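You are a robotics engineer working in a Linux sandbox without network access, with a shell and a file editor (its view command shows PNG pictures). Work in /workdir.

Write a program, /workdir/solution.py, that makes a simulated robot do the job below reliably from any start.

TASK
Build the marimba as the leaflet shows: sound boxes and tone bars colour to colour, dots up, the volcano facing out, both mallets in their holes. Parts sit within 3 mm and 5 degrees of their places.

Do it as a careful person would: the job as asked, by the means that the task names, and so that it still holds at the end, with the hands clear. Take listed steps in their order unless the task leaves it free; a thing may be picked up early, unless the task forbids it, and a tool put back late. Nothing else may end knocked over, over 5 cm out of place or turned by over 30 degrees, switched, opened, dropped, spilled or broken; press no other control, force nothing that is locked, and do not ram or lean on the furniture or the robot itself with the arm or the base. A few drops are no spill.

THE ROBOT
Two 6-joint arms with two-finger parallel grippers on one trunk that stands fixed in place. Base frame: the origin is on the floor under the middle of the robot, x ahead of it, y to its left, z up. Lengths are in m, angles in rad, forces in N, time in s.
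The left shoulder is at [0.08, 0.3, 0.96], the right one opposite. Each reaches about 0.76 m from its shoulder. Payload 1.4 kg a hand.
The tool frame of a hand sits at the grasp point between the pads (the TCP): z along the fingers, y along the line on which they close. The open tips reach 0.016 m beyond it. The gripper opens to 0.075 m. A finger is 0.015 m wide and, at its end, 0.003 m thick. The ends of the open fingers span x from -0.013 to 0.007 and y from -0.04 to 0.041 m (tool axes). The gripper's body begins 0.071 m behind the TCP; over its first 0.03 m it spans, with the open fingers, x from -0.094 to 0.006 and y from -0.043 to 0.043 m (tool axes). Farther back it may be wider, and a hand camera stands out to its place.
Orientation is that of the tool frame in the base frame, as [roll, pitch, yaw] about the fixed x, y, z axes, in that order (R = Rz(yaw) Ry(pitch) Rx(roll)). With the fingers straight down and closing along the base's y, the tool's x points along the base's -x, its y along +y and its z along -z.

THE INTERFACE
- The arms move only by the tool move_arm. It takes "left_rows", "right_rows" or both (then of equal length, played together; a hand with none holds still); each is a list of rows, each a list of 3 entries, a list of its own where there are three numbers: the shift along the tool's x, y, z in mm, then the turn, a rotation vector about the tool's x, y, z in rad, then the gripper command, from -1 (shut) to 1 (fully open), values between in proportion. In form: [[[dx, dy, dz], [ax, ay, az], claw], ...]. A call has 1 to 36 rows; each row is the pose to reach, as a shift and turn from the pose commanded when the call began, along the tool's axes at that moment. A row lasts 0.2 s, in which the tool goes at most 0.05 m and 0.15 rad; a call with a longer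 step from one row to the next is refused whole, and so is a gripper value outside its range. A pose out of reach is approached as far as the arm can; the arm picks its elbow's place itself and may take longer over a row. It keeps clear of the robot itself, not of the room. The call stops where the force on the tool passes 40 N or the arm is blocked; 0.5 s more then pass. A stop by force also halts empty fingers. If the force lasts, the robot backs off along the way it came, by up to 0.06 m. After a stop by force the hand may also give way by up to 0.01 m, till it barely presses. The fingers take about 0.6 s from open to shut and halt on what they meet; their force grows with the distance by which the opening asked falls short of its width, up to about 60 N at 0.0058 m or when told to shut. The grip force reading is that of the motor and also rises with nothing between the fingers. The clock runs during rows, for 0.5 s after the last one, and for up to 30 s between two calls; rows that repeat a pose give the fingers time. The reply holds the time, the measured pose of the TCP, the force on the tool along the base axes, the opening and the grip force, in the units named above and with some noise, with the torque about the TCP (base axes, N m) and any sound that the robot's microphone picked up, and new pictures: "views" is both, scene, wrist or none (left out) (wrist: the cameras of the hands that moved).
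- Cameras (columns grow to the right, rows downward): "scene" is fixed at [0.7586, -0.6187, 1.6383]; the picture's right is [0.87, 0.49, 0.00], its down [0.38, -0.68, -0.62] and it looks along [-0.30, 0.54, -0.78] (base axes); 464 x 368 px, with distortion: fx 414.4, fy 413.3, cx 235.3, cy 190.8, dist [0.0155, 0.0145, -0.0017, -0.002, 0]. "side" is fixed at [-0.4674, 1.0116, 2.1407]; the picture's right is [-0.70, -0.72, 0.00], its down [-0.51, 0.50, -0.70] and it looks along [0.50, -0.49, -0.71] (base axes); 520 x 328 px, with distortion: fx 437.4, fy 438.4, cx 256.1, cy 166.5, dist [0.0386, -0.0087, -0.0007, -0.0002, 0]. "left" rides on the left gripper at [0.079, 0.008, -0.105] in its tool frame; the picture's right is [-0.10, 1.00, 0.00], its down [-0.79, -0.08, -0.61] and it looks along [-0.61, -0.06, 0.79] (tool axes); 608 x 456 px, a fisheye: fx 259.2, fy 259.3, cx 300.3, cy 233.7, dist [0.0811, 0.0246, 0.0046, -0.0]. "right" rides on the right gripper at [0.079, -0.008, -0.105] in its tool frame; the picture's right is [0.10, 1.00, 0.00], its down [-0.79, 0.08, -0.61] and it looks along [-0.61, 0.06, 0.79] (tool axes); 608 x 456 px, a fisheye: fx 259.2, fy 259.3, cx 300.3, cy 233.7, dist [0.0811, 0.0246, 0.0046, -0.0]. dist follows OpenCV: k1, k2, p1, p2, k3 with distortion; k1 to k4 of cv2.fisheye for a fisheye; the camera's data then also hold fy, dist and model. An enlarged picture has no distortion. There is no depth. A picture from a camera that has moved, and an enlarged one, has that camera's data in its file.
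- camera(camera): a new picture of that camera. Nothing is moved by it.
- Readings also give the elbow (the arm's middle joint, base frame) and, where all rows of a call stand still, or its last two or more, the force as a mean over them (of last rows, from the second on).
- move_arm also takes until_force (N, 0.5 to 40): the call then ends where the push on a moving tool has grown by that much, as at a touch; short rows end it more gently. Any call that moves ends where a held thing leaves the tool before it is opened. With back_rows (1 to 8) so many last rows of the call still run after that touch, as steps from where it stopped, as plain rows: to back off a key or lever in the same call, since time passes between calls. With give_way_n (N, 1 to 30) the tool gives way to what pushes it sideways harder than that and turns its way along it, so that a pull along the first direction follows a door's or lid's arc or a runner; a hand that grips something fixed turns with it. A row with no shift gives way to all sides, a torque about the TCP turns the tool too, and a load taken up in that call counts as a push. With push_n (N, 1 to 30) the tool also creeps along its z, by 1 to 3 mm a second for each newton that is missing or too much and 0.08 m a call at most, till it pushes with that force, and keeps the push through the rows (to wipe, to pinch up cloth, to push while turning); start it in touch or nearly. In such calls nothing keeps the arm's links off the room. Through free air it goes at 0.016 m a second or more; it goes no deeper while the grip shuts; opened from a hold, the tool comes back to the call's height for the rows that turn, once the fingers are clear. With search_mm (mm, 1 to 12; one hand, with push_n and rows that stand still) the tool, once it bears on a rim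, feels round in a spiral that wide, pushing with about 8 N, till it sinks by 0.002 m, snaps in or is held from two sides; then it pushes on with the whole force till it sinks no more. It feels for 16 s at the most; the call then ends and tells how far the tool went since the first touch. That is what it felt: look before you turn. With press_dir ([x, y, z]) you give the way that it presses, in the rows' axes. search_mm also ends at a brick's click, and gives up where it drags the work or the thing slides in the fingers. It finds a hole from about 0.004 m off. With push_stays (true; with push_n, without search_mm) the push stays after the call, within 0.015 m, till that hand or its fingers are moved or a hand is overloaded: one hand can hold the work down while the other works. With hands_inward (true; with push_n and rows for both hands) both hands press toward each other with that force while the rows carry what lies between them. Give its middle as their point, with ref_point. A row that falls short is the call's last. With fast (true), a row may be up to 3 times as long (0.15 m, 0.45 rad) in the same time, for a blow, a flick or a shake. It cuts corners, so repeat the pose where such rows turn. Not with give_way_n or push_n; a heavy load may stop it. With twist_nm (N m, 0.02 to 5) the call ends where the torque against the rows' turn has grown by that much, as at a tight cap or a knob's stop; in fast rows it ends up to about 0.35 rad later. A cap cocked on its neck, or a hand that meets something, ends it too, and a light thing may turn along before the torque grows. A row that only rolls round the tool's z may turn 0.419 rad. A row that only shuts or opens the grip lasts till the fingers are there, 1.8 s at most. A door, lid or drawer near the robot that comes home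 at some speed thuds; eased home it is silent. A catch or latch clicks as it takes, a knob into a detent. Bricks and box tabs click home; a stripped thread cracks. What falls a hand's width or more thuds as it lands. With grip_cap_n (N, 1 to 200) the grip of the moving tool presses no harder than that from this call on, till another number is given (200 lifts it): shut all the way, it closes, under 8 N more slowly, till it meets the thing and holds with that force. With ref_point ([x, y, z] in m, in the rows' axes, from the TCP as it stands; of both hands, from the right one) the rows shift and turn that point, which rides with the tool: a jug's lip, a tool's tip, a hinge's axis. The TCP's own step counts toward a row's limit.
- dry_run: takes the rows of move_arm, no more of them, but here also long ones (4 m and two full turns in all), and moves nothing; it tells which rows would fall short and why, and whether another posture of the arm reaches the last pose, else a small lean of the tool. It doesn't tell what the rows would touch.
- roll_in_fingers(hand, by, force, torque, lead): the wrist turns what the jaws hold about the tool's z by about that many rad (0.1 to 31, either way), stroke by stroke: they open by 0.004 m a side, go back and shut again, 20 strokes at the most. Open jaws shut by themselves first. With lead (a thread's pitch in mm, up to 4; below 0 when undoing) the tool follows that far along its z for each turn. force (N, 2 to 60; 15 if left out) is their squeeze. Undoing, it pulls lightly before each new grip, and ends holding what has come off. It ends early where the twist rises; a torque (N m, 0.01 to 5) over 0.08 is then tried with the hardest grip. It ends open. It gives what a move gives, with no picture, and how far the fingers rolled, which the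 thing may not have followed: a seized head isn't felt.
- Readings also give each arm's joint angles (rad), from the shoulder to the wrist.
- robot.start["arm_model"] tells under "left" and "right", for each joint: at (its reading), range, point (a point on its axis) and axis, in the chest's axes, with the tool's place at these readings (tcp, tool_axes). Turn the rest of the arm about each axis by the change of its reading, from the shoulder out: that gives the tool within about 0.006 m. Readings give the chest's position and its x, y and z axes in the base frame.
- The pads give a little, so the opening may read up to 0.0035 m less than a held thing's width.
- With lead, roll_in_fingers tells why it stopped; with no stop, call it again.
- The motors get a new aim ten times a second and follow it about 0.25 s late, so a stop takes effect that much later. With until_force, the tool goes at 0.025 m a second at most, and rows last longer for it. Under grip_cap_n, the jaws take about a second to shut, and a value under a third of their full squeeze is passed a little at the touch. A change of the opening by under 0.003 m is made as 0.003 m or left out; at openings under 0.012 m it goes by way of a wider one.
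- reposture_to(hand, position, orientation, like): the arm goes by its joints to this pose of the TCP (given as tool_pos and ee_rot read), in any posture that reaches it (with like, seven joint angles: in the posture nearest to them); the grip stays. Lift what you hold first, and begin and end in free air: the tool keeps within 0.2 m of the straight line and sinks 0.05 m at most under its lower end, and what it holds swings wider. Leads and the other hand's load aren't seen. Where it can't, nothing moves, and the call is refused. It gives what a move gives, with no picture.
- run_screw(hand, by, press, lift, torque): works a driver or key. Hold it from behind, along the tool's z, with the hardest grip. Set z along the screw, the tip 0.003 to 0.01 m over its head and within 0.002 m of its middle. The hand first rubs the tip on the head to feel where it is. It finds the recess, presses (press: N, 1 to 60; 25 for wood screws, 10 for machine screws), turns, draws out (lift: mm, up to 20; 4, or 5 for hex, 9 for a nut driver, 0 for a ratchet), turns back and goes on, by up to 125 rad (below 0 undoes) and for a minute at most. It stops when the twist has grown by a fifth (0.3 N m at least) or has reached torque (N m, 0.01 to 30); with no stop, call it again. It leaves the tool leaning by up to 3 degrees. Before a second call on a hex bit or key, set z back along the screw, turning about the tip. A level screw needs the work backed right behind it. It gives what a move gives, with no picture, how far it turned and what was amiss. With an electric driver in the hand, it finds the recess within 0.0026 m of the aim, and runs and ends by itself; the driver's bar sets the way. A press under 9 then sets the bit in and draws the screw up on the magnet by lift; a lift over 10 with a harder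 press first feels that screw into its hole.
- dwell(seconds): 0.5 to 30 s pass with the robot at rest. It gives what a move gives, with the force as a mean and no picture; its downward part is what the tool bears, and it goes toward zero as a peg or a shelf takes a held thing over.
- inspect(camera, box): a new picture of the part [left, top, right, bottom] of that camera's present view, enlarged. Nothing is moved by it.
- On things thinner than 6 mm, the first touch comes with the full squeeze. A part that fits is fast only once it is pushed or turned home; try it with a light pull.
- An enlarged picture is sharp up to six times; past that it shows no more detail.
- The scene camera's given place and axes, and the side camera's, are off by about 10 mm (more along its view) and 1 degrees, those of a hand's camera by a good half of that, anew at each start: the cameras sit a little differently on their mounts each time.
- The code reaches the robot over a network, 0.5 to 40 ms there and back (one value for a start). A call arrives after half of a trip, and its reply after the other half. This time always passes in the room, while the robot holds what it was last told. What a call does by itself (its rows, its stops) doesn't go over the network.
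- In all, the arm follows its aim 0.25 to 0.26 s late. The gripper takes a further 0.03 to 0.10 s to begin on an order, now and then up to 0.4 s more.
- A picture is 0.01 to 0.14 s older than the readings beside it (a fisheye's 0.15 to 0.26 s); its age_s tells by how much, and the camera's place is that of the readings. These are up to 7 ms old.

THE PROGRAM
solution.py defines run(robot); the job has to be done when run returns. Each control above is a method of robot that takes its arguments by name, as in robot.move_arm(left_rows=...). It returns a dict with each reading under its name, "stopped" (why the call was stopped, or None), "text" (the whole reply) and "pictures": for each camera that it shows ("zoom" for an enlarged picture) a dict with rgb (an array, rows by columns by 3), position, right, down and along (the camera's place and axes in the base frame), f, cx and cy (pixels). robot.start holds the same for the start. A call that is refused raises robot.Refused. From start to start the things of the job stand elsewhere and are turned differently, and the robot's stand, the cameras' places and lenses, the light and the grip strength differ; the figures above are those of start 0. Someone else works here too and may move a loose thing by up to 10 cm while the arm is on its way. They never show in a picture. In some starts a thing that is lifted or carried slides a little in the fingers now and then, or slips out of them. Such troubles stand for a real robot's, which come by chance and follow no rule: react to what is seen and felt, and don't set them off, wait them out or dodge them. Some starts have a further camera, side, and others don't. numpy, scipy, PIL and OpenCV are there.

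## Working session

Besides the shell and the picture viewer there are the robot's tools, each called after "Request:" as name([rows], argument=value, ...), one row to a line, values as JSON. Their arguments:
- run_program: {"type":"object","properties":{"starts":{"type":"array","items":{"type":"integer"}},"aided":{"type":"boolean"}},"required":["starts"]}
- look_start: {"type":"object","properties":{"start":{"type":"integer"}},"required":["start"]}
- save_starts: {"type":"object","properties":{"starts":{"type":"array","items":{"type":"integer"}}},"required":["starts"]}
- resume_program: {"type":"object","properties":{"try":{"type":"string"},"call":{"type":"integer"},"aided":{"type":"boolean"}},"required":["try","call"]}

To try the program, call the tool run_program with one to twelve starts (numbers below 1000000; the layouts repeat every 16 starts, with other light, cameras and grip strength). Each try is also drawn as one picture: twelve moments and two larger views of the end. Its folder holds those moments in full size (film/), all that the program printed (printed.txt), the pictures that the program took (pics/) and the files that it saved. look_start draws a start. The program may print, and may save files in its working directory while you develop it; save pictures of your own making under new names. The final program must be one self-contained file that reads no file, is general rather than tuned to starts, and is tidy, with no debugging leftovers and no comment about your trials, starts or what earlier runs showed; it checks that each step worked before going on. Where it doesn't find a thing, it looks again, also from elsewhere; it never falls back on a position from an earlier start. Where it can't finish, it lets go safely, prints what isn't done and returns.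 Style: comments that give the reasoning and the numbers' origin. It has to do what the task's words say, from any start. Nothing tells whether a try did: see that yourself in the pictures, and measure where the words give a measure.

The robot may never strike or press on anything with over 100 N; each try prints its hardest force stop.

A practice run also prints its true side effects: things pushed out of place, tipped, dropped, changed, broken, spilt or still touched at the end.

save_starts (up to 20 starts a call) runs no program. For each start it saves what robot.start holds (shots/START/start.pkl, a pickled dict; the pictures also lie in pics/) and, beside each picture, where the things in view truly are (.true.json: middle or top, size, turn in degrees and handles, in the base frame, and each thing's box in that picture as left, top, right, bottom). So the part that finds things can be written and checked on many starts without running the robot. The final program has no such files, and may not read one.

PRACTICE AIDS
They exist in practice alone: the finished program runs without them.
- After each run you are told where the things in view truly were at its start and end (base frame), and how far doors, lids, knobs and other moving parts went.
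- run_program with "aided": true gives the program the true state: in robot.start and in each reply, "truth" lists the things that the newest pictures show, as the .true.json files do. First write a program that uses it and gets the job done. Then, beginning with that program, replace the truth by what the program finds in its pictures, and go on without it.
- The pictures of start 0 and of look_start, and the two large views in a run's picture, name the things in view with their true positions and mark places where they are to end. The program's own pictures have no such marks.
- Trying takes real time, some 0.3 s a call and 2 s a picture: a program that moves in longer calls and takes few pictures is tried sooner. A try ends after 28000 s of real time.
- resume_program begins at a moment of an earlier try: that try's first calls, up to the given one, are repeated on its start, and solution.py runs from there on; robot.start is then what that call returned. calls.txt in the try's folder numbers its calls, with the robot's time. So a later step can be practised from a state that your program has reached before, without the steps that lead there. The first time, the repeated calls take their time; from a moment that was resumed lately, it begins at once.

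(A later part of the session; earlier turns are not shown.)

```bash
cd /workdir; cat src/h_plan.py
```

```text
# ======================================================================================
# Planning: how to hold a part, how to get in and out with it, and how to get from here to there
# ======================================================================================

# The room that each block of a link is given even in the tightest place (fingers from tip to root,
# hand, wrist, forearm, upper arm), and what is asked for on top of that on the way between places.
PADS = MM * np.array([1, 0.5, 0.5, 2] * 2 + [5, 7, 7, 7, 7, 7] + [10] * 3 + [15] * 3)
HAND_BLOCKS = 14
ROOMY, TRANSIT_ROOM = 5 * MM, 16 * MM
SELF_PAD = 7 * MM       # rows fall short up to 5 mm off the trunk, and aims lie a little beyond their goals
# Points of a finger's pad, as x and z of the tool, and the one by which a grasp is aimed.
PAD_POINTS, PINCH = MM * grid((-4, 0, 4), (-5, -1, 3, 7, 10.5)), np.array([0, 0, 6 * MM])
# About how far (m) the hand moves for a radian of each joint.
LEVERS = np.array([0.45, 0.5, 0.4, 0.25, 0.2, 0.12])
WAY_STEPS = np.arange(0, 0.17, 0.005)

# A way leads out of a tight place, whose last stretch is `narrow` long. A stop is the hand round a part.
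Way = collections.namedtuple("Way", "direction length narrow cost")
Stop = collections.namedtuple("Stop", "arm pose grasp opening room empty_way loaded_way cost")


def hand_blocks(tool, opening):
    return np.concatenate([blocks_at(link.blocks, T) for link, T in zip(LINKS, hand_poses(tool, opening))], -3)


def arm_blocks(arm, q, opening):
    base = arm.base(arm.errors)
    return np.concatenate([blocks_at(link.blocks, base @ T)
                           for link, T in zip(LINKS, link_poses(arm.side, q, opening))], -3)


def solid(things):
    """The blocks of some things. The table is left out: heights tell that more cheaply."""
    return np.concatenate([blocks_at(thing.shape.blocks, thing.T) for thing in things if thing.shape is not TABLE])


def distance(thing, other, enough):
    return clearance(solid([thing])[None], solid([other]), enough)[0]


def strain(q, margin):
    """A price for postures near a joint's end or with the elbow nearly straight, where aims are less exact."""
    return 0.6 * np.clip(1 - margin / 0.15, 0, 1) ** 2 + 1.8 * np.clip(1 - (q[..., 2] - LOWEST[2]) / 0.5, 0, 1) ** 2


def tightness(room):
    return 2 * (1 - np.clip(room / ROOMY, 0, 1)) ** 2


def traits(tools):
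    """Numbers in which poses of the tool that work much alike lie within 1 of each other."""
    return np.concatenate([spot(tools, PINCH) / 0.012, tools[..., :3, 1] / 0.5, tools[..., :3, 2] / 0.3], -1)


def assorted(tools, costs, count):
    """The index of some poses: the cheapest, then again and again the cheapest of those unlike the chosen."""
    marks, costs, chosen = traits(tools), np.array(costs, float), []
    while len(chosen) < min(count, len(costs)) and np.isfinite(costs.min()):
        chosen.append(costs.argmin())
        unlike = norm(marks - marks[chosen[-1]])
        costs += np.where(unlike < 0.7, np.inf, np.exp(-unlike ** 2 / 6))
    return np.array(chosen, int)


class Grasps:
    """Ways to pinch a part: the tool's pose T in the part's axes, the width and a cost. Of each, `lean`
    is how the tool stands off that pose while the jaws close; the part then turns into line."""

    def __init__(self, T, width, cost, number=None, lean=None):
        self.T, self.width, self.cost = np.asarray(T), np.asarray(width), np.asarray(cost)
        self.number = np.arange(len(T)) if number is None else number
        self.lean = np.broadcast_to(np.eye(4), self.T.shape) if lean is None else lean

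    def __len__(self):
        return len(self.T)

    def __getitem__(self, chosen):
        return Grasps(*(column[chosen] for column in (self.T, self.width, self.cost, self.number, self.lean)))

    def leaning(self, angles):
        """The same grasps, each also rolled about one fingertip, so that the other finger goes deeper."""
        more, angles = self[np.tile(np.arange(len(self)), len(angles))], np.repeat(angles, len(self))
        tip = np.c_[np.zeros(len(more)), -np.sign(angles) * more.width / 2, np.full(len(more), FINGER_TIP * MM)]
        more.lean, more.cost = shift(tip) @ pose(rx(angles)) @ shift(-tip), more.cost + 0.4 * (angles != 0) + 4 * np.abs(angles)
        return more


def pinches_across(block, axis):
    """Tool poses that close along an axis of a block, and the share of the pads that bears in each."""
    low, high, others = block.min(0), block.max(0), [(axis + 1) % 3, (axis + 2) % 3]
    spans = [np.linspace(low[k] + 2 * MM, high[k] - 2 * MM, int(np.clip((high[k] - low[k]) / 0.008, 3, 9)) | 1)
             if k != axis and high[k] - low[k] > 0.009 else [(low[k] + high[k]) / 2] for k in range(3)]
    closing = np.eye(3)[:, [others[1], axis, others[0]]] @ rz(np.array([0, np.pi]))
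    R = (closing[:, None] @ ry(np.arange(0, 360, 10) * DEG)).reshape(-1, 3, 3)
    T = (pose(R, grid(*spans)[:, None]) @ shift(-PINCH)).reshape(-1, 4, 4)
    pad = carry(T, np.insert(PAD_POINTS, 1, 0, 1))[..., others]
    bearing = ((pad > low[others] - 0.01 * MM) & (pad < high[others] + 0.01 * MM)).all(-1).mean(-1)
    return T[bearing > 0.35], np.full((bearing > 0.35).sum(), high[axis] - low[axis]), bearing[bearing > 0.35]


@functools.cache
def grasps_of(shape):
    """The cost grows as less of the pads bears and as the lever to the part's middle grows.
    A mallet is best held from above: a level hand sags, which jams the stick in its hole."""
    found = [pinches_across(block, axis) for block in shape.blocks[:2] for axis in range(3)
             if np.ptp(block[:, axis]) < 0.065 and (axis < 2 or len(shape.blocks) == 1)]
    T, width, bearing = (np.concatenate(column) for column in zip(*found))
    fits = clearance(hand_blocks(T, width + MM), shape.blocks, MM, np.where(PADS > 2 * MM, PADS, 0)[:HAND_BLOCKS]) > 0
    T, width, bearing = T[fits], width[fits], bearing[fits]
    if shape is MALLET:
        T = (pose(rz(np.arange(0, 90, 30) * DEG))[:, None] @ T).reshape(-1, 4, 4)
        width, bearing = np.tile(width, 3), np.tile(bearing, 3)
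    return Grasps(T, width, 2 * (1 - bearing) ** 2 + (norm(spot(T, PINCH) - shape.middle) / 0.1) ** 2
                  + (shape is MALLET) * 1.5 * np.minimum(1 + T[:, 2, 2], 1))


class Space:
    """What an arm has to keep clear of. A load is a shape and its pose in the tool's frame."""

    def __init__(self, arm, things, edge):
        self.arm, self.fixed, self.edge = arm, solid(things), edge

    def room(self, q, opening, enough=TRANSIT_ROOM, also=None, force=(0, 0, 0)):
        """The room beyond its pads that the arm has in some postures. Fingertips may go right down to the table."""
        blocks = arm_blocks(self.arm, q, opening)
        heights = blocks[..., 2].min(-1) - TABLE_TOP
        room = np.where(PADS < 2 * MM, np.minimum(4 * heights, heights + 4 * MM), heights - PADS).min(-1)
        fixed = self.fixed if also is None else np.concatenate([self.fixed, also])
        room[room > 0] = np.minimum(room[room > 0], clearance(blocks[room > 0], fixed, enough, PADS))
        near = (room > 0) & (blocks[:, :HAND_BLOCKS, :, 0].min((1, 2)) < TRUNK.high[0] + 0.05)
        if near.any():
            # The robot shuns its own trunk by the motors' aims, so those must be clear too.
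            aims = q[near] - self.arm.errors[ZERO] + self.arm.bracing(q[near], force)
            hand = hand_blocks(chain(self.arm.side, aims)[2], np.broadcast_to(opening, len(q))[near])
            room[near] = np.minimum(room[near], clearance(hand, TRUNK.blocks, enough, SELF_PAD))
        return np.minimum(room, enough)

    def brink(self, centres):
        """For parts with these middles, from 0 to 1, how easily a clumsy finger would push them off the table."""
        return np.clip((self.edge + 0.05 - centres[..., 0]) / 0.03, 0, 1) * (centres[..., 2] < LYING)

    def peril(self, centres):
        """A price for holding parts with these middles so near the edge that they would bounce off the table if they slipped."""
        height = centres[..., 2] - LYING
        return 1.5 * np.clip((self.edge + 0.02 + 0.5 * np.minimum(height, 0.12) - centres[..., 0]) / 0.05, 0, 1) * np.clip(height / 0.05, 0, 1)

    def load_room(self, q, load, chosen=slice(None)):
        blocks = blocks_at(load[0].blocks, self.arm.tool_at(q) @ load[1])
        return np.minimum(clearance(blocks, self.fixed[chosen], TRANSIT_ROOM), blocks[..., 2].min((1, 2)) - TABLE_TOP)

    def way_out(self, tool, opening, load=None, also=None):
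        """The best straight way from a tight place into the open, if there is one.
        Blocks that the load sits deep in are a socket, and out of a socket the only way is up."""
        back, inward = -tool[:3, 2], unit((0.06 - tool[0, 3], -0.3 * self.arm.side - tool[1, 3], 0))
        directions, socket = [back, unit(back + UP), UP, unit(back + inward / 2)], np.zeros(len(self.fixed), bool)
        if load:
            own = blocks_at(load[0].blocks, tool @ load[1])
            socket = clearance(self.fixed[:, None], own, MM) < -4 * MM
            slants = [unit(UP + rz(turn) @ inward * 0.7) for turn in np.array([0, 1, -1, 2]) * np.pi / 2]
            directions = [UP] if socket.any() else [UP, unit(back + UP), back, *slants, unit((1.5, 0, 1))]
        best = None
        for rank, direction in enumerate(directions):
            q, margin = self.arm.solve(shift(np.outer(WAY_STEPS, direction)) @ tool)
            q = q[:leading(margin > 0)]
            if len(q) < 3:
                continue
            room = self.room(q, opening, also=also)
            passable, squeeze = room > min(room[0], ROOMY) * 0.7 - 0.3 * MM, 0
            if load:
                beside = self.load_room(q, load, ~socket)
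                passable &= beside > min(beside[0], 0) - 1.5 * MM
                squeeze, room = max(-beside[2:].min(), 0), np.minimum(room, self.load_room(q, load))
            worth = (room - 0.04 * WAY_STEPS[:len(q)])[:max(leading(passable), 1)]
            end = int(worth.argmax())
            cost = 0.1 * rank + (1 - room[end] / TRANSIT_ROOM) ** 2 + squeeze / (2 * MM)
            if load and not socket.any():
                cost += self.peril(spot(tool @ load[1], load[0].middle) + np.outer(WAY_STEPS[:end + 1], direction)).max()
            if end > 1 and room[end] > 3 * MM and (best is None or cost < best.cost):
                tight = end - leading(room[end:0:-1] > min(room[0], ROOMY) + 2 * MM)
                best = Way(direction, WAY_STEPS[end], WAY_STEPS[min(tight + 1, end)], cost)
            if best and best.cost < 0.1 * rank + 0.15:
                break
        return best


class Route:
    """A way for an arm between two postures. The room asked for grows from what the ends have.
    A load stays low and over the table, in case it slips."""

    rng = np.random.default_rng(0)      # shared, so that a second search doesn't repeat the first

    def __init__(self, space, start, goal, opening, load):
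        self.space, self.arm, self.opening, self.load = space, space.arm, opening, load
        self.ends, self.wish = np.array([start, goal]), 0.9 * TRANSIT_ROOM
        self.at_ends = self.room(self.ends) - 0.25 * np.abs(self.room(self.ends)) - MM

    def room(self, q):
        room = self.space.room(q, self.opening)
        return np.minimum(room, self.space.load_room(q, self.load)) if self.load else room

    def lack(self, q):
        asked = np.minimum((self.at_ends + 0.2 * norm((q[:, None] - self.ends) * LEVERS)).min(1), self.wish)
        if not self.load:
            return asked - self.room(q)
        x, y, _ = spot(self.arm.tool_at(np.vstack([self.ends, q])) @ self.load[1], self.load[0].middle).T
        beyond = np.maximum(min(*x[:2] - 0.015, self.space.edge + 0.04) - x, np.abs(y) - max(*np.abs(y[:2]) + 0.03, 0.55))
        return np.maximum(asked - self.room(q), beyond[2:])

    @staticmethod
    def line(a, b):
        return np.linspace(a, b, int(norm((b - a) * LEVERS) / 0.008) + 2)

    def within_range(self, q):
        return np.clip(q, self.arm.lowest + 0.02, self.arm.highest - 0.02)

    def cloud(self, count):
        """Free postures above the straight line, and `count` more that are scattered about those."""
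        shares = np.concatenate([np.repeat(np.linspace(0, 1, 5), 6), np.clip(self.rng.uniform(-0.2, 1.2, count), 0, 1)])
        rises = np.concatenate([np.tile([0.02, 0.05, 0.09, 0.13, 0.17, 0.22], 5), self.rng.uniform(0, 0.25, count)])
        below = self.arm.tool_at(self.ends[0] + np.outer(shares, self.ends[1] - self.ends[0]))
        nodes = self.arm.solve(shift(np.outer(rises, UP)) @ below)[0]
        nodes[30:] += self.rng.normal(0, 0.07, (count, 6)) * self.rng.random((count, 1)) / LEVERS
        nodes = self.within_range(nodes)
        return nodes[self.lack(nodes) <= 0]

    def groped(self, tries):
        """The corners of some free way, if trees that are grown at random from both ends meet."""
        def grow(tree, target):
            branch = min(tree, key=lambda branch: norm((branch[-1] - target) * LEVERS))
            points = self.line(branch[-1], target)[1:]
            free = leading(self.lack(points) <= 0)
            tree += [branch + [points[free - 1]]] if free > 1 or free == len(points) else []
            return free == len(points)

        trees, hints = [[[end]] for end in self.ends], np.vstack([self.cloud(100), OUTLOOKS])
        for k in range(tries):
            own, other = trees[k % 2], trees[1 - k % 2]
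            base = hints[self.rng.integers(len(hints))] if k % 6 < 2 else own[self.rng.integers(len(own))][-1]
            size = len(own)
            grow(own, self.within_range(base + self.rng.normal(0, 0.05, 6) / LEVERS))
            if len(own) > size and grow(other, own[-1][-1]):
                return trees[0][-1] + trees[1][-1][-2::-1]
        return None

    def shortest(self, between, sure=False):
        """The corners of the shortest way through some postures, or None; if `sure`, they make a free way
        as they stand. A link is only tested once it is on the shortest way, and where it fails, all that pass near fail too."""
        nodes = np.vstack([self.ends[0], *between, self.ends[1]])
        heights, spans = self.arm.tool_at(nodes)[:, 2, 3] - TABLE_TOP, norm((nodes[:, None] - nodes) * LEVERS) + 1e-9
        lengths = (spans + 0.03) * (1 + bool(self.load) * (heights + heights[:, None]))
        free, barred = np.eye(len(nodes), k=1, dtype=bool) & sure, np.zeros(spans.shape, bool)
        for _ in range(100):
            before, path = dijkstra(np.where(barred & ~free, np.inf, lengths), indices=0, return_predecessors=True)[1], [len(nodes) - 1]
            while path[0] > 0:
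                path.insert(0, before[path[0]])
            link = next((link for link in zip(path, path[1:]) if not free[link]), None) if path[0] == 0 else ()
            if not link:
                return nodes[path] if link is None else None
            points = self.line(*nodes[list(link)])
            lacking = self.lack(points)
            free[link], barred[link] = lacking.max() <= 0, True
            if lacking.max() > 0:
                far = norm((nodes - points[lacking.argmax()]) * LEVERS)
                ahead = (far[:, None] ** 2 - far ** 2 + spans ** 2) / (2 * spans)
                share = np.clip(ahead, 0, spans)
                barred |= far[:, None] ** 2 - share * (2 * ahead - share) < min(lacking.max() + 0.015, 0.7 * far[[0, -1]].min()) ** 2
        return nodes if sure else None

    def rows(self):
        corners = self.shortest(self.cloud(0))
        corners = self.shortest(self.cloud(100)) if corners is None else corners
        for self.wish, tries in ((self.wish, 200), (8 * MM, 300), (3 * MM, 500)):
            found = corners is None and self.groped(tries)
            if found:
                corners = self.shortest([q for a, b in zip(found, found[1:]) for q in ((a + b) / 2, b)][:-1], True)
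        if corners is None:
            raise Setback(f"the {self.arm.name} arm has no clear way")
        return [q for a, b in zip(corners, corners[1:]) for q in paced(self.line(a, b), self.room)]


def paced(line, room):
    """Rows along a line of postures: shorter where there is little room, and toward the line's end,
    since the arm trails its aim and would cut the corner."""
    along = norm((line - line[0]) * LEVERS)
    longest = min(0.04, 0.12 * along[-1] / max(np.abs(line[-1] - line[0]).max(), 1e-6))
    steps = np.minimum(np.clip(2.5 * room(line), 0.008, max(longest, 0.008)), 0.008 + 0.9 * (along[-1] - along))
    rows = np.append(0, np.cumsum(np.diff(along) / steps[1:]))
    shares = np.interp(np.linspace(0, rows[-1], int(rows[-1]) + 2)[1:], rows, np.linspace(0, 1, len(line)))
    return line[0] + np.outer(shares, line[-1] - line[0])


class Stops:
    """The ways in which an arm can have its fingers round a part that stands at one of some poses,
    cheapest first: the grasps, the part's poses, the openings to come and go with, and the costs."""

    def __init__(self, space, shape, poses, grasps, slacks, prices=0.0, lifts=True):
        self.space, self.shape, self.lifts, self.checked, arm = space, shape, lifts, {}, space.arm
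        place, number = (index.ravel() for index in np.meshgrid(np.arange(len(poses)), np.arange(len(grasps))))
        tools = poses[place] @ (grasps.T @ grasps.lean)[number]
        down = np.nonzero(tools[:, 2, 2] < 0.1)[0]
        (q, q_up), margins = arm.solve(np.array([tools[down], shift(0.02 * UP) @ tools[down]]))
        good = margins.min(0) > 0.01
        place, grasps, q = place[down[good]], grasps[number[down[good]]], q[good]
        cost = (grasps.cost + np.broadcast_to(prices, len(poses))[place]
                + strain(q, margins[0, good]) + 0.3 * strain(q_up[good], margins[1, good]))
        room, opening, widening = np.zeros(len(q)), np.zeros(len(q)), np.arange(len(q))
        for slack in slacks:
            wide = np.minimum(grasps.width[widening] + slack, FULL_OPENING)
            found = np.minimum(space.room(q[widening], wide, ROOMY), (wide - grasps.width[widening]) / 2 - MM)
            better = found > room[widening]
            widening = widening[better]
            room[widening], opening[widening] = found[better], wide[better]
        cost = cost + tightness(room) + 2.5 * space.brink(spot(poses, shape.middle))[place] * (1 - (opening - grasps.width) / 0.018)
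        order = np.argsort(np.where(room > 0, cost, np.inf))[:(room > 0).sum()]
        self.grasps, self.place, self.opening = grasps[order], place[order], opening[order]
        self.poses, self.cost, self.room = poses[self.place], cost[order], room[order]

    def __len__(self):
        return len(self.cost)

    def __getitem__(self, k):
        """One of them with its ways, or None if the hand can't get in, or not out with the part."""
        if k not in self.checked:
            grasp, opening = self.grasps.T[k] @ self.grasps.lean[k], self.opening[k]
            tool = self.poses[k] @ grasp
            loaded = self.space.way_out(tool, self.grasps.width[k], (self.shape, inv(grasp))) if self.lifts else Way(UP, 0, 0, 0)
            empty = loaded and self.space.way_out(tool, opening, also=blocks_at(self.shape.blocks, self.poses[k]))
            self.checked[k] = empty and Stop(self.space.arm, self.poses[k], self.grasps[[k]], opening, self.room[k],
                                             empty, loaded, self.cost[k] + empty.cost + loaded.cost)
        return self.checked[k]

    def some(self, count):
        """A few unlike each other, with their ways: neighbours tend to fail alike."""
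        return [self[k] for k in assorted(self.poses @ self.grasps.T, self.cost, count) if self[k]]

    def best(self, count=25):
        return min(self.some(count), key=lambda stop: stop.cost, default=None)
```

```bash
cd /workdir; cat src/i_hands.py; sed -n '/^def mallet/,/^$/p;/^MALLET/,/^$/p' src/c_models.py; grep END runs/022_start75/log.txt runs/022_start78/log.txt | cut -c1-2500
```

```text
# ======================================================================================
# What the hands do: take a part, and put it somewhere
# ======================================================================================

# How much wider than a part the jaws may be to take it, and to let it go.
TAKING_SLACKS, LEAVING_SLACKS = MM * np.array([5, 8, 12, 18]), MM * np.array([4, 6, 9, 12])
FINGERTIPS = MM * np.array([[0, -15, 9], [0, 15, 9]])
EMPTY_JAWS = 3 * MM        # the thinnest parts are 8 mm, and the pads give by up to 3.5 mm
HOVER, LEANS = 6 * MM, np.array([0, -0.15, 0.15, -0.3, 0.3])


def tool_of(stop):
    return stop.pose @ stop.grasp.T[0] @ stop.grasp.lean[0]


def along(way, distance):
    return shift(way.direction * distance)


def leans_at(shape, T):
    """Only what lies loose can turn into line with leaning jaws; in a slot it would wedge."""
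    return LEANS if spot(T, shape.middle)[2] < LYING else LEANS[:1]


def stops_to_take(world, arm, thing, grasps, other=None):
    space = world.space(arm, [thing], other)
    return Stops(space, thing.shape, thing.T[None], grasps, TAKING_SLACKS, lifts=not world.holder(thing))


def take(world, thing, stop):
    TRACE('do', 'rake', thing, stop)
    world.park(world.other(stop.arm))
    stop = reach_round(world, thing, stop)
    arm, way = stop.arm, stop.loaded_way
    try:
        # With a part's own weight the hand stays behind by 10 mm at most.
        if not arm.creep(tool_of(stop), along(way, way.length) @ tool_of(stop), 55 * MM, 20 * MM, 0.012):
            raise Setback(f"the {thing.name} is stuck")
    except Setback:
        arm.grip(0)
        if arm.width > EMPTY_JAWS:
            arm.glide(tool_of(stop))
            let_go(arm, stop, stop.pose, 4 * MM)
            world.suspects.add(thing.name)
        raise
    check_hold(world, arm)


def let_go(arm, stop, T, doubt):
    """Open the jaws and leave by the stop's way; the part should come to rest at T."""
    arm.grip(stop.opening)
    arm.held.T, arm.held.doubt, arm.held = T, doubt, None
    arm.glide(along(stop.empty_way, stop.empty_way.length) @ arm.tool, 0.01)


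def reach_round(world, thing, stop):
    """Come in by the stop's way, looking afresh at each halt, and close the jaws."""
    arm, way, world.attempt = stop.arm, stop.empty_way, (thing, stop.grasp.T[0])
    world.travel(arm, arm.solve(along(way, way.length) @ tool_of(stop))[0], stop.opening)
    world.look(arm, [thing])
    planned, stop = stop, stops_to_take(world, arm, thing, stop.grasp).best()
    if not stop or thing.away_from(planned.pose) > 15 * MM:
        world.attempt = None
        raise Setback(f"from close by the {thing.name} lies otherwise")
    if stop.empty_way.direction @ way.direction < 0.99:
        world.travel(arm, arm.solve(along(stop.empty_way, stop.empty_way.length) @ tool_of(stop))[0], stop.opening)
    way = stop.empty_way
    top, hover = along(way, way.length) @ tool_of(stop), along(way, min(way.narrow + HOVER, way.length))
    try:
        if gap(arm.tool, hover @ tool_of(stop))[0] > 15 * MM:
            arm.glide(hover @ tool_of(stop), opening=stop.opening)
            world.look(arm, [thing])
            stop = stop._replace(pose=thing.T)
        tool = tool_of(stop)
        if stop.room < 0.7 * ROOMY or world.space(arm).brink(thing.centre) > 0.5:
            feel_in(world, thing, stop)
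        else:
            arm.settle(along(way, (arm.tool - tool)[:3, 3] @ way.direction) @ tool, FINGERTIPS, 2 * MM, way.direction)
            arm.glide(tool, opening=stop.opening)
        miss = arm.settle(tool, FINGERTIPS, 1.5 * MM, tries=2)
        TRACE('reached', arm, thing, stop, miss)
        if miss > 5 * MM:
            raise Setback(f"the fingers don't get round the {thing.name}")
        close_on(world, arm, thing, stop)
    except Setback:
        thing.doubt = 4 * MM
        world.suspects.add(thing.name)
        arm.grip(stop.opening)
        arm.glide(top)
        raise
    return stop


def feel_in(world, thing, stop):
    """Enter a tight or risky place: the jaws as wide as there is room for at the part's top, by a finely steered dip
    and then by short steps. A finger that lands on something holds the hand back; pressed on, it would sweep aside."""
    arm, way, tool, width = stop.arm, stop.empty_way, tool_of(stop), stop.grasp.width[0]
    backs = np.arange(0, way.length, MM)
    narrow_hands = hand_blocks(shift(np.outer(backs, way.direction)) @ tool, width - 4 * MM)
    left = max(backs[(clearance(narrow_hands, solid([thing]), MM) > 0).argmax()] - HOVER, 0)
    entry, openings = along(way, left) @ tool, np.minimum(stop.opening + MM * np.arange(0, 17, 4), FULL_OPENING)
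    rooms = world.space(arm, [thing]).room(np.tile(arm.solve(entry)[0], (len(openings), 1)), openings)
    arm.glide(arm.before_dip(entry, FINGERTIPS, 2 * HOVER, way.direction),
              opening=openings[np.minimum(rooms + MM, (openings - width) / 2).argmax()])
    arm.line_up(entry, FINGERTIPS, 2 * HOVER, way.direction)
    miss = arm.dip(entry, FINGERTIPS, way=way.direction)
    TRACE('dipped', round(miss * 1000, 1), round((arm.opening - width) * 1000), round((stop.opening - width) * 1000), round(left * 1000))
    if miss > 4.5 * MM:
        raise Setback(f"a finger has landed on or beside the {thing.name}")
    if arm.opening > stop.opening:
        arm.send([arm.aim], stop.opening)
    if not arm.creep(entry, tool, 12 * MM, 7 * MM, 0.004):
        raise Setback(f"the fingers don't get round the {thing.name}")


def close_on(world, arm, thing, stop):
    """The pads bring the part into line, so it can differ from the plan only in their plane.
    They give a little, and a part that has yet to turn into line reads wider."""
    width, leaning = stop.grasp.width[0], gap(np.eye(4), stop.grasp.lean[0])[1]
    off = twist_between(np.eye(4), inv(arm.tool) @ tool_of(stop)) * [1, 0, 1, 0, 1, 0]
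    arm.grip(0)
    TRACE('closed', arm, thing, width)
    if not -4 * MM < arm.width - width < 2.5 * MM + 0.03 * leaning:
        raise Setback(f"the jaws don't hold the {thing.name} as planned")
    world.other(arm).held = None if world.holder(thing) else world.other(arm).held
    arm.held, arm.hold, arm.mishaps, thing.doubt = thing, twist_pose(off) @ inv(stop.grasp.T[0]), 0, 2 * MM
    arm.carry_along()
    world.seated.discard(thing.name)


def check_hold(world, arm, also=(), close_up=None):
    if arm.width < EMPTY_JAWS:
        raise Setback(f"the {arm.held.name} slipped out of the fingers")
    world.look(arm, [arm.held, *also], close_up)


def present_grasp(arm):
    return Grasps(inv(arm.hold)[None], [arm.width + 1.5 * MM], [0.0])


Berth = collections.namedtuple("Berth", "poses drops entry")


def berth_of(name):
    """Where a part may be let go, in the frame's axes: at its seat or so little above that it only slides home.
    `entry` is how far above the seat it enters what guides it."""
    turns = np.array([0, np.pi])
    if name in BOX_NAMES:
        entry, drops = box_length(BOX_NAMES.index(name)) - 20, np.array([3, 8, 15, 24, 34])
    elif name in BAR_NAMES:
        entry, drops = PIN_TOP - RAIL, np.array([2, 6, 10])
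    elif name in MALLET_NAMES:
        entry, drops, turns = DECK - MALLET_FOOT, np.array([4, 16, 30]), np.arange(0, 360, 20) * DEG
    else:
        entry, drops, turns = DECK - SILL, np.array([3, 12, 24]), np.zeros(1)
    drop, turn = grid(drops * MM, turns).T
    return Berth(shift(np.outer(drop, UP)) @ SEATS[name] @ pose(rz(turn)), drop, entry * MM)


def stops_to_put(world, arm, thing, grasps, other=None):
    space, berth = world.space(arm, [thing], other), berth_of(thing.name)
    return Stops(space, thing.shape, world["frame"].T @ berth.poses, grasps, LEAVING_SLACKS, berth.drops / 0.02)


def put(world, arm):
    """Bring the held part over its seat, line it up by sight, lower it and let go."""
    thing, frame, berth, world.attempt = arm.held, world["frame"], berth_of(arm.held.name), (arm.held, inv(arm.hold))
    world.park(world.other(arm))

    def plan():
        stop = stops_to_put(world, arm, thing, present_grasp(arm)).best()
        if not stop:
            raise Setback(f"the {thing.name} can't be put in as it lies in the hand")
        chosen = np.abs(frame.T @ berth.poses - stop.pose).sum((1, 2)).argmin()
        return stop, berth.poses[chosen], berth.entry - berth.drops[chosen]

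    def tool_over(height):
        return shift(height * UP) @ frame.T @ goal @ inv(arm.hold)

    stop, goal, entry = plan()
    world.travel(arm, arm.solve(tool_over(stop.loaded_way.length))[0])
    check_hold(world, arm, [frame])
    stop, goal, entry = plan()
    if gap(arm.tool, tool_over(stop.loaded_way.length))[0] > 20 * MM:
        world.travel(arm, arm.solve(tool_over(stop.loaded_way.length))[0])
    corners = carry(goal, thing.shape.hull)
    foot = thing.shape.hull[corners[:, 2] < corners[:, 2].min() + 0.5 * MM]
    foot = foot.mean(0) + 0.6 * (foot - foot.mean(0))
    for _ in range(4):
        arm.glide(tool_over(entry + HOVER + 2 * MM))
        for _ in range(3):
            check_hold(world, arm, [frame], spot(thing.T, foot.mean(0)))
            before, miss = arm.tool, arm.line_up(tool_over(entry), carry(arm.hold, foot), HOVER)
            TRACE('lined', arm, thing, miss, gap(arm.tool, before)[0])
            if gap(arm.tool, before)[0] < 1.5 * MM:
                break
        arm.dip(tool_over(entry), carry(arm.hold, foot), min(entry, 1.3 * HOVER))
        arm.creep(tool_over(max(entry - 1.3 * HOVER, 0)), tool_over(0), 30 * MM, 12 * MM)
        check_hold(world, arm, [frame], thing.centre)
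        off = carry(inv(frame.T) @ thing.T, foot) - carry(goal, foot)
        TRACE('lowered', arm, thing, off)
        if off[:, 2].max() < min(entry / 2, 12 * MM) and norm(off[:, :2]).max() < 5 * MM:
            break
    else:
        arm.glide(tool_over(stop.loaded_way.length))
        raise Setback(f"the {thing.name} won't go in")
    let_go(arm, stop, shift(-(berth.entry - entry) * UP) @ frame.T @ goal, 2 * MM)
    frame.doubt = MM
    world.look(arm, [thing, frame], thing.centre)
    TRACE('put', thing, frame.T @ SEATS[thing.name])
    if not world.is_home(thing.name):
        raise Setback(f"the {thing.name} hasn't gone home")
    world.seated.add(thing.name)


def lay_down(world, arm):
    """Lay the held part where the table is clear and it is easy to take again: on its flattest side, a bar dot up.
    If the hand can't get low enough for that, the part is stood on the table as it hangs in the hand, to topple."""
    thing, shape, grasp, space = arm.held, arm.held.shape, present_grasp(arm), world.space(arm, other=HOME)
    world.park(world.other(arm))
    lying = np.array([Rotation.align_vectors([-UP], [side])[0].as_matrix() for side in shape.sides])
    hanging = ry(DEG * np.arange(-60, 61, 20)) @ FINGERS_DOWN @ arm.hold[:3, :3]
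    places = grid(np.arange(space.edge + 0.09, 0.62, 0.03), -arm.side * np.arange(0, 0.58, 0.03), [TABLE_TOP])
    for attitudes, drop in zip((lying, lying, lying, hanging, lying), MM * np.array([2, 12, 25, 3, 50])):
        poses = pose((rz(np.arange(12) * 30 * DEG)[:, None] @ attitudes).reshape(-1, 3, 3)) @ shift(-shape.middle)
        poses[:, 2, 3] -= carry(poses, shape.hull)[..., 2].min(1)
        poses = (shift(places)[:, None] @ poses).reshape(-1, 4, 4)
        poses = poses[arm.solve(shift(0.02 * UP) @ poses @ grasp.T)[1] > 0]
        room, (x, y, z) = clearance(blocks_at(shape.blocks, poses), space.fixed, 0.05), spot(poses, shape.middle).T
        prices = (5 * (1 - room / 0.05) ** 2 + np.hypot(x - 0.4, np.abs(y) - 0.4) / 0.2 + (z - TABLE_TOP) / 0.004
                  + (shape in BARS) * 2 * (1 - poses[:, 2, 2]))
        stop = Stops(space, shape, shift(drop * UP) @ poses[room > 0.01], grasp, TAKING_SLACKS, prices[room > 0.01]).best()
        if stop:
            break
    else:
        raise Setback(f"there is no room to lay the {thing.name} down")
    world.travel(arm, arm.solve(along(stop.loaded_way, stop.loaded_way.length) @ tool_of(stop))[0])
    arm.glide(tool_of(stop))
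    let_go(arm, stop, shift(-drop * UP) @ stop.pose, 4 * MM + drop / 4)
    world.look(arm, [thing], thing.centre)


# ---- from hand to hand

Meeting = collections.namedtuple("Meeting", "giver q grasp cost")


@functools.cache
def offers(side):
    """Poses of the tool that an arm holds with ease in the space over the table that both arms reach."""
    rng, count = np.random.default_rng(0), 60000
    T = pose(Rotation.random(count, rng).as_matrix(), rng.uniform((0.25, -0.14, 0.88), (0.5, 0.14, 1.1), (count, 3)))
    q = joints_for(side, T)
    return T[(np.minimum(q - LOWEST, HIGHEST - q).min(-1) > 0.1) & (T[:, 2, 2] < 0)]


def crowding(grasp, others):
    """A price for how near two hands, their jaws a little open, come to each other on one part."""
    room = clearance(hand_blocks(others.T, others.width + 14 * MM), hand_blocks(grasp.T[0], grasp.width[0] + 10 * MM),
                     0.016, PADS[:HAND_BLOCKS])
    return np.where(room > 4 * MM, 2 * (1 - room / 0.016) ** 2, np.inf)


def meeting(world, giver, thing, given, taken):
    """Where an arm can hold out a part so that the other can take it, and both can draw back; low, in case it drops."""
    arms, tools = (giver, world.other(giver)), offers(giver.side)
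    tools = np.array([tools, tools @ inv(given.T[0]) @ taken.T[0]])
    tools = tools[:, (arms[1].solve(tools[1])[1] > 0.04) & (tools[1, :, 2, 2] < 0.05)]
    solved = [arm.solve(np.array([own, own @ shift((0, 0, -0.05)), shift(0.025 * UP) @ own])) for arm, own in zip(arms, tools)]
    spaces = [world.space(arm, [thing], HOME) for arm in arms]
    cost = ((tools[0, :, 2, 3] - 0.88) / 0.2 + spaces[0].peril(spot(tools[0] @ inv(given.T[0]), thing.shape.middle))
            + sum(np.where(margin.min(0) > 0.03, strain(q, margin).mean(0) + 0.25 * (q[0, :, 4] - HOME[4]) ** 2, np.inf)
                  for q, margin in solved))
    order = np.argsort(cost)[:min(np.isfinite(cost).sum(), 60)]
    if not len(order):
        return None
    (q, p), widths = (q[:2, order] for q, _ in solved), (given.width[0] + 10 * MM, taken.width[0] + 14 * MM)
    room = [space.room(k, width, 0.03) for space, own, width in zip(spaces, (q, p), widths) for k in own]
    room.append(spaces[0].load_room(q[0], (thing.shape, inv(given.T[0]))) * 2)
    blocks = [arm_blocks(arm, own[0], width) for arm, own, width in zip(arms, (q, p), widths)]
    room += [clearance(own[:, HAND_BLOCKS:], other, 0.03, PADS[HAND_BLOCKS:]) for own, other in (blocks, blocks[::-1])]
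    room = np.min(room, 0)
    cost = np.where(room > 0.012, cost[order] + (1 - room / 0.03) ** 2, np.inf)
    return Meeting(giver, q[0, cost.argmin()], taken, cost.min()) if np.isfinite(cost.min()) else None


def hand_over(world, plan):
    giver, taker, thing = plan.giver, world.other(plan.giver), plan.giver.held
    world.attempt = thing, plan.grasp.T[0]
    world.park(taker)
    world.travel(giver, plan.q)
    check_hold(world, giver)
    stop, opening = stops_to_take(world, taker, thing, plan.grasp).best(), giver.width + 12 * MM
    if not stop:
        raise Setback(f"the {taker.name} hand can't get at the {thing.name}")
    thing.doubt = 3 * MM
    reach_round(world, thing, stop)
    giver.grip(opening)
    way = world.space(giver, [thing]).way_out(giver.tool, opening, also=solid([thing]))
    giver.glide(along(way, way.length) @ giver.tool if way else giver.tool @ shift((0, 0, -0.04)), 0.01)
    world.park(giver)
    check_hold(world, taker)
def mallet_shape():
    """The origin is at the foot of the stick."""
    head = lathe(0, 0, [(8.5, 172), (12.8, 177), (12.8, 191), (7.5, 196)], 16)
    return Shape([(lathe(0, 0, [(3.9, 0), (3.9, 172)]), "stick", "round"), (head, "head", "round")],
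                 [cuboid((-4, 4), (-4, 4), (0, 172)), cuboid((-12.5, 12.5), (-12.5, 12.5), (172, 196))])

runs/022_start75/log.txt:[1145 t1894 r2831] END | redB R5.9h H p0.4 | orangeB L0.9 p0.6 | yellowB R4.4h H p0.6 | greenB L3.5h H p1.0 | tealB R4.9hh H H p1.0 | blueB R5.6h !321 | blueB R5.9hh H H p1.0 | purpleB R1.1 p0.5 | pinkB L3.9h H p0.8 | RAKE firstM L1.0 | push* stand L(-46,-24) lay | panel L1.0 p0.6 | push stand L(25,46) | orangeb R2.6h !581 | orangeb R3.1h H p0.1 | yellowb L1.0 p0.3 | greenb R3.2h H p0.7 | push redb L(-30,-24) | redb L1.0 p0.5 | tealb L3.5h H !786 H H p0.3 | blueb R1.1 p0.3 | purpleb R1.0 !880 | purpleb R1.1 p0.3 | pinkb L3.1h H p0.5 | firstM L3.5 !991 | secondM R1.6 p0.2 !1081 !1090 !1099 !1108 !1117 !1126 !1135 !1144
runs/022_start78/log.txt:[1277 t2081 r3235] END | redB L0.7 p0.4 | yellowB R6.3h H H p0.8 | ASIDE blueB | greenB L5.0h !175 | greenB L5.7h H p1.0 | push rack R(26,-0) | orangeB R4.5h !264 | orangeB R3.2h H p0.4 | tealB R3.9h H p0.3 | blueB L2.4 p1.7 | purpleB L5.5hh H H p0.6 | push frame R(118,49) !552 | drag pinkB L(35,14) | pinkB R2.7h H p0.8 | panel L0.8 p0.5 | redb L0.7 p0.1 | orangeb R3.0h H p0.5 | yellowb L0.9 p0.4 | greenb R3.2h H p0.8 | tealb L0.8 p0.3 | blueb R3.8h H p1.1 | purpleb R3.0h H p0.5 !976 !1026 !1076 !1126 !1176 !1226 !1276
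```

```bash
cd /workdir; grep -n -i "firstM\|first mallet" runs/022_start75/log.txt | grep -v END | cut -c1-220 | head -60; for d in runs/02[012]_*; do echo $d $(grep END $d/log.txt | grep -o "RAKE [a-zA-Z]*M[^|]*|[^|]*|" | tr '\n' ' '); done
```

```text
262:[478 t768 r1364] DO | RAKE firstM L1.0
263:[481 t809 r1389] look l 1 eye [-0.1 -0.1  0.1 -2.1  1.  -0.1] frame 0.77/430 0.2; greenB 0.48/28; orangeB 0.46/35; firstM 0.93/98 0.7; blueB 0.42/31 
264:[484 t814 r1393] reached first mallet miss 2.2 room 5.0 open 37 off(tool) [1.8 1.1 0.1] q [0.08, -0.21, 2.35, 0.32, 1.63, 0.07]
268:[488 t819 r1400] look l 1 eye [ 0.   0.4 -0.   2.5  0.3 -1.2] frame 0.80/466 0.2; orangeB 0.40/40; firstM 0.93/121 0.7 
273:[494 t830 r1417] look l 3 eye [-0.2  0.2 -0.2 -0.3  0.7  0.5] frame 0.83/368 0.2; stand 0.59/135 1.8; firstM 0.89/213 0.3 
285:[518 t859 r1458] look l 3 eye [ 0.5 -0.4 -0.5 -1.6 -0.8 -1.5] frame 0.86/381 0.1; firstM 0.87/397 3.4 
573:[981 t1519 r2429] DO | firstM L3.5
574:[984 t1532 r2439] look l 1 eye [-0.2 -0.4 -0.5 -1.   1.4 -0.7] firstM 0.87/148 0.8 
575:[987 t1536 r2443] reached first mallet miss 1.4 room 5.0 open 37 off(tool) [-0.4 -0.3 -1.3] q [-0.56, 0.9, 1.54, 0.26, 1.85, 1.97]
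579:[997 t1551 r2457] look l 1 eye [-0.   0.   0.   0.3  0.6 -0.5] frame 0.60/71 0.1 SUS {'first mallet'}
581:[999 t1553 r2460] look l 1 eye [ 0.   0.1  0.3  0.1 -1.5  0.7] frame 0.49/74 0.1 SUS {'first mallet'}
583:[1004 t1565 r2469] look r 1 eye [-0.   0.   0.1  0.2 -0.5  0.5] frame 0.75/156 0.1; purpleb 0.41/30 SUS {'first mallet'}
584:[1004 t1565 r2469] part 2 first mallet 0.09 0.00 [ 361.5 -155.1  845.9]
585:[1004 t1565 r2470] part 4 first mallet 0.09 0.00 [ 361.5 -155.1  845.9]
586:[1004 t1565 r2470] part 8 first mallet 0.09 0.00 [ 361.5 -155.1  845.9]
587:[1004 t1565 r2470] part 16 first mallet 0.09 0.00 [ 361.5 -155.1  845.9]
588:[1004 t1565 r2470] reviewed ['first mallet'] near missing ['first mallet']
614:[1052 t1637 r2563] part 2 first mallet 0.89 0.18 [369.5 125.1 751.3]
615:[1052 t1637 r2564] part 4 first mallet 0.89 0.18 [369.5 125.1 751.3]
616:[1052 t1637 r2566] part 8 first mallet 0.89 0.18 [369.5 125.1 751.3]
617:[1052 t1637 r2567] part 16 first mallet 2.85 0.83 [869.4 599.3 748.3]
618:[1052 t1637 r2568] reviewed ['first mallet'] everywhere missing []
637:[1081 t1684 r2638] search first mallet 1 1 inf 0.359 0.359
639:[1081 t1684 r2638] search first mallet 1 1 inf 0.359 0.359
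641:[1081 t1684 r2638] SETBACK the first mallet can't be reached
642:[1085 t1698 r2650] look l 1 eye [-0.   0.  -0.  -0.1 -0.4  0.4] frame 0.60/74 0.0 SUS {'first mallet'}
644:[1087 t1700 r2653] look l 1 eye [-0.   0.1  0.2  0.1 -0.8  0.4] frame 0.50/75 0.1 SUS {'first mallet'}
646:[1090 t1713 r2664] look r 1 eye [-0.1 -0.   0.   0.8 -0.  -0.1] frame 0.79/143 0.1 SUS {'first mallet'}
647:[1090 t1713 r2664] part 2 first mallet 3.20 0.84 [868.  598.4 748.2]
648:[1090 t1713 r2664] reviewed ['first mallet'] near missing []
649:[1090 t1713 r2665] search first mallet 1 1 inf 0.359 0.359
651:[1090 t1713 r2665] search first mallet 1 1 inf 0.359 0.359
653:[1090 t1713 r2665] SETBACK the first mallet can't be reached
654:[1094 t1726 r2677] look l 1 eye [-0.  -0.  -0.  -0.5  0.9 -0.5] frame 0.60/75 0.0 SUS {'first mallet'}
656:[1096 t1729 r2680] look l 1 eye [-0.1  0.2  0.1  0.4 -0.5  1.4] frame 0.49/75 0.1 SUS {'first mallet'}
658:[1099 t1742 r2690] look r 1 eye [-0.2 -0.1 -0.2  0.1  1.3  0.1] frame 0.77/142 0.3 SUS {'first mallet'}
659:[1099 t1742 r2690] part 2 first mallet 3.15 0.82 [868.1 598.2 748.5]
660:[1099 t1742 r2690] reviewed ['first mallet'] near missing []
661:[1099 t1742 r2691] search first mallet 1 1 inf 0.359 0.359
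663:[1099 t1742 r2691] search first mallet 1 1 inf 0.359 0.359
665:[1099 t1742 r2691] SETBACK the first mallet can't be reached
666:[1103 t1755 r2703] look l 1 eye [-0.   0.  -0.   0.3  0.1  0.5] frame 0.62/74 0.0 SUS {'first mallet'}
668:[1105 t1758 r2706] look l 1 eye [-0.4 -0.2 -0.5 -1.4  3.8 -0.4] frame 0.45/75 0.1; redb 0.50/58 SUS {'first mallet'}
670:[1108 t1770 r2717] look r 1 eye [-0.2 -0.1 -0.2 -0.3  1.2  0. ] frame 0.78/140 0.3 SUS {'first mallet'}
671:[1108 t1770 r2717] part 2 first mallet 3.06 0.82 [867.6 597.1 749. ]
672:[1108 t1770 r2717] reviewed ['first mallet'] near missing []
673:[1108 t1770 r2718] search first mallet 1 1 inf 0.358 0.358
675:[1108 t1770 r2718] search first mallet 1 1 inf 0.358 0.358
677:[1108 t1770 r2718] SETBACK the first mallet can't be reached
678:[1112 t1784 r2730] look l 1 eye [-0.   0.  -0.   0.1 -0.9  1.2] frame 0.61/73 0.1 SUS {'first mallet'}
680:[1114 t1787 r2733] look l 1 eye [-0.   0.6  0.2  3.  -0.9  2.4] frame 0.45/75 0.2 SUS {'first mallet'}
682:[1117 t1799 r2745] look r 1 eye [-0.  -0.1 -0.  -0.2  0.1 -0.1] frame 0.78/142 0.1 SUS {'first mallet'}
683:[1117 t1799 r2745] part 2 first mallet 3.15 0.83 [867.4 597.2 748.9]
684:[1117 t1799 r2745] reviewed ['first mallet'] near missing []
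685:[1117 t1799 r2746] search first mallet 1 1 inf 0.358 0.358
687:[1117 t1799 r2746] search first mallet 1 1 inf 0.358 0.358
689:[1117 t1799 r2746] SETBACK the first mallet can't be reached
690:[1121 t1813 r2759] look l 1 eye [ 0.  -0.   0.  -0.  -1.4  0.4] frame 0.62/76 0.0 SUS {'first mallet'}
692:[1123 t1816 r2763] look l 1 eye [ 0.   0.1  0.   0.6 -0.1  0.3] frame 0.46/75 0.1 SUS {'first mallet'}
694:[1126 t1828 r2773] look r 1 eye [-0.  -0.1 -0.   0.3 -0.  -0.4] frame 0.79/142 0.1 SUS {'first mallet'}
runs/020_start32 RAKE secondM L0.7 | push* tealB L(5,86) |
runs/020_start33
runs/020_start35
runs/020_start36 RAKE secondM L0.7 | push* greenB L(-68,108) |
runs/020_start44 RAKE firstM L0.7 | push* orangeB L(-22,104) |
runs/020_start45
runs/020_start46 RAKE secondM L0.7 | push* pinkb L(-18,127) |
runs/020_start47
runs/021_start48 RAKE secondM L1.0 | push* tealB L(3,86) | RAKE secondM L2.2 | push* stand L(-85,14) lay !711 |
runs/021_start49
runs/021_start51
runs/021_start53
runs/021_start54 RAKE secondM R1.0 | push* tealB R(-46,-119) |
runs/021_start57
runs/021_start61 RAKE secondM L1.0 | push* purpleB L(16,105) lay | RAKE secondM L3.0 | push* purpleB L(-1,26) |
runs/021_start63
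runs/022_start66
runs/022_start68 RAKE secondM L1.0 | push* greenB L(-68,108) |
runs/022_start71
runs/022_start72
runs/022_start74
runs/022_start75 RAKE firstM L1.0 | push* stand L(-46,-24) lay |
runs/022_start76 RAKE firstM L1.0 | push* orangeB L(-23,104) |
runs/022_start78
```

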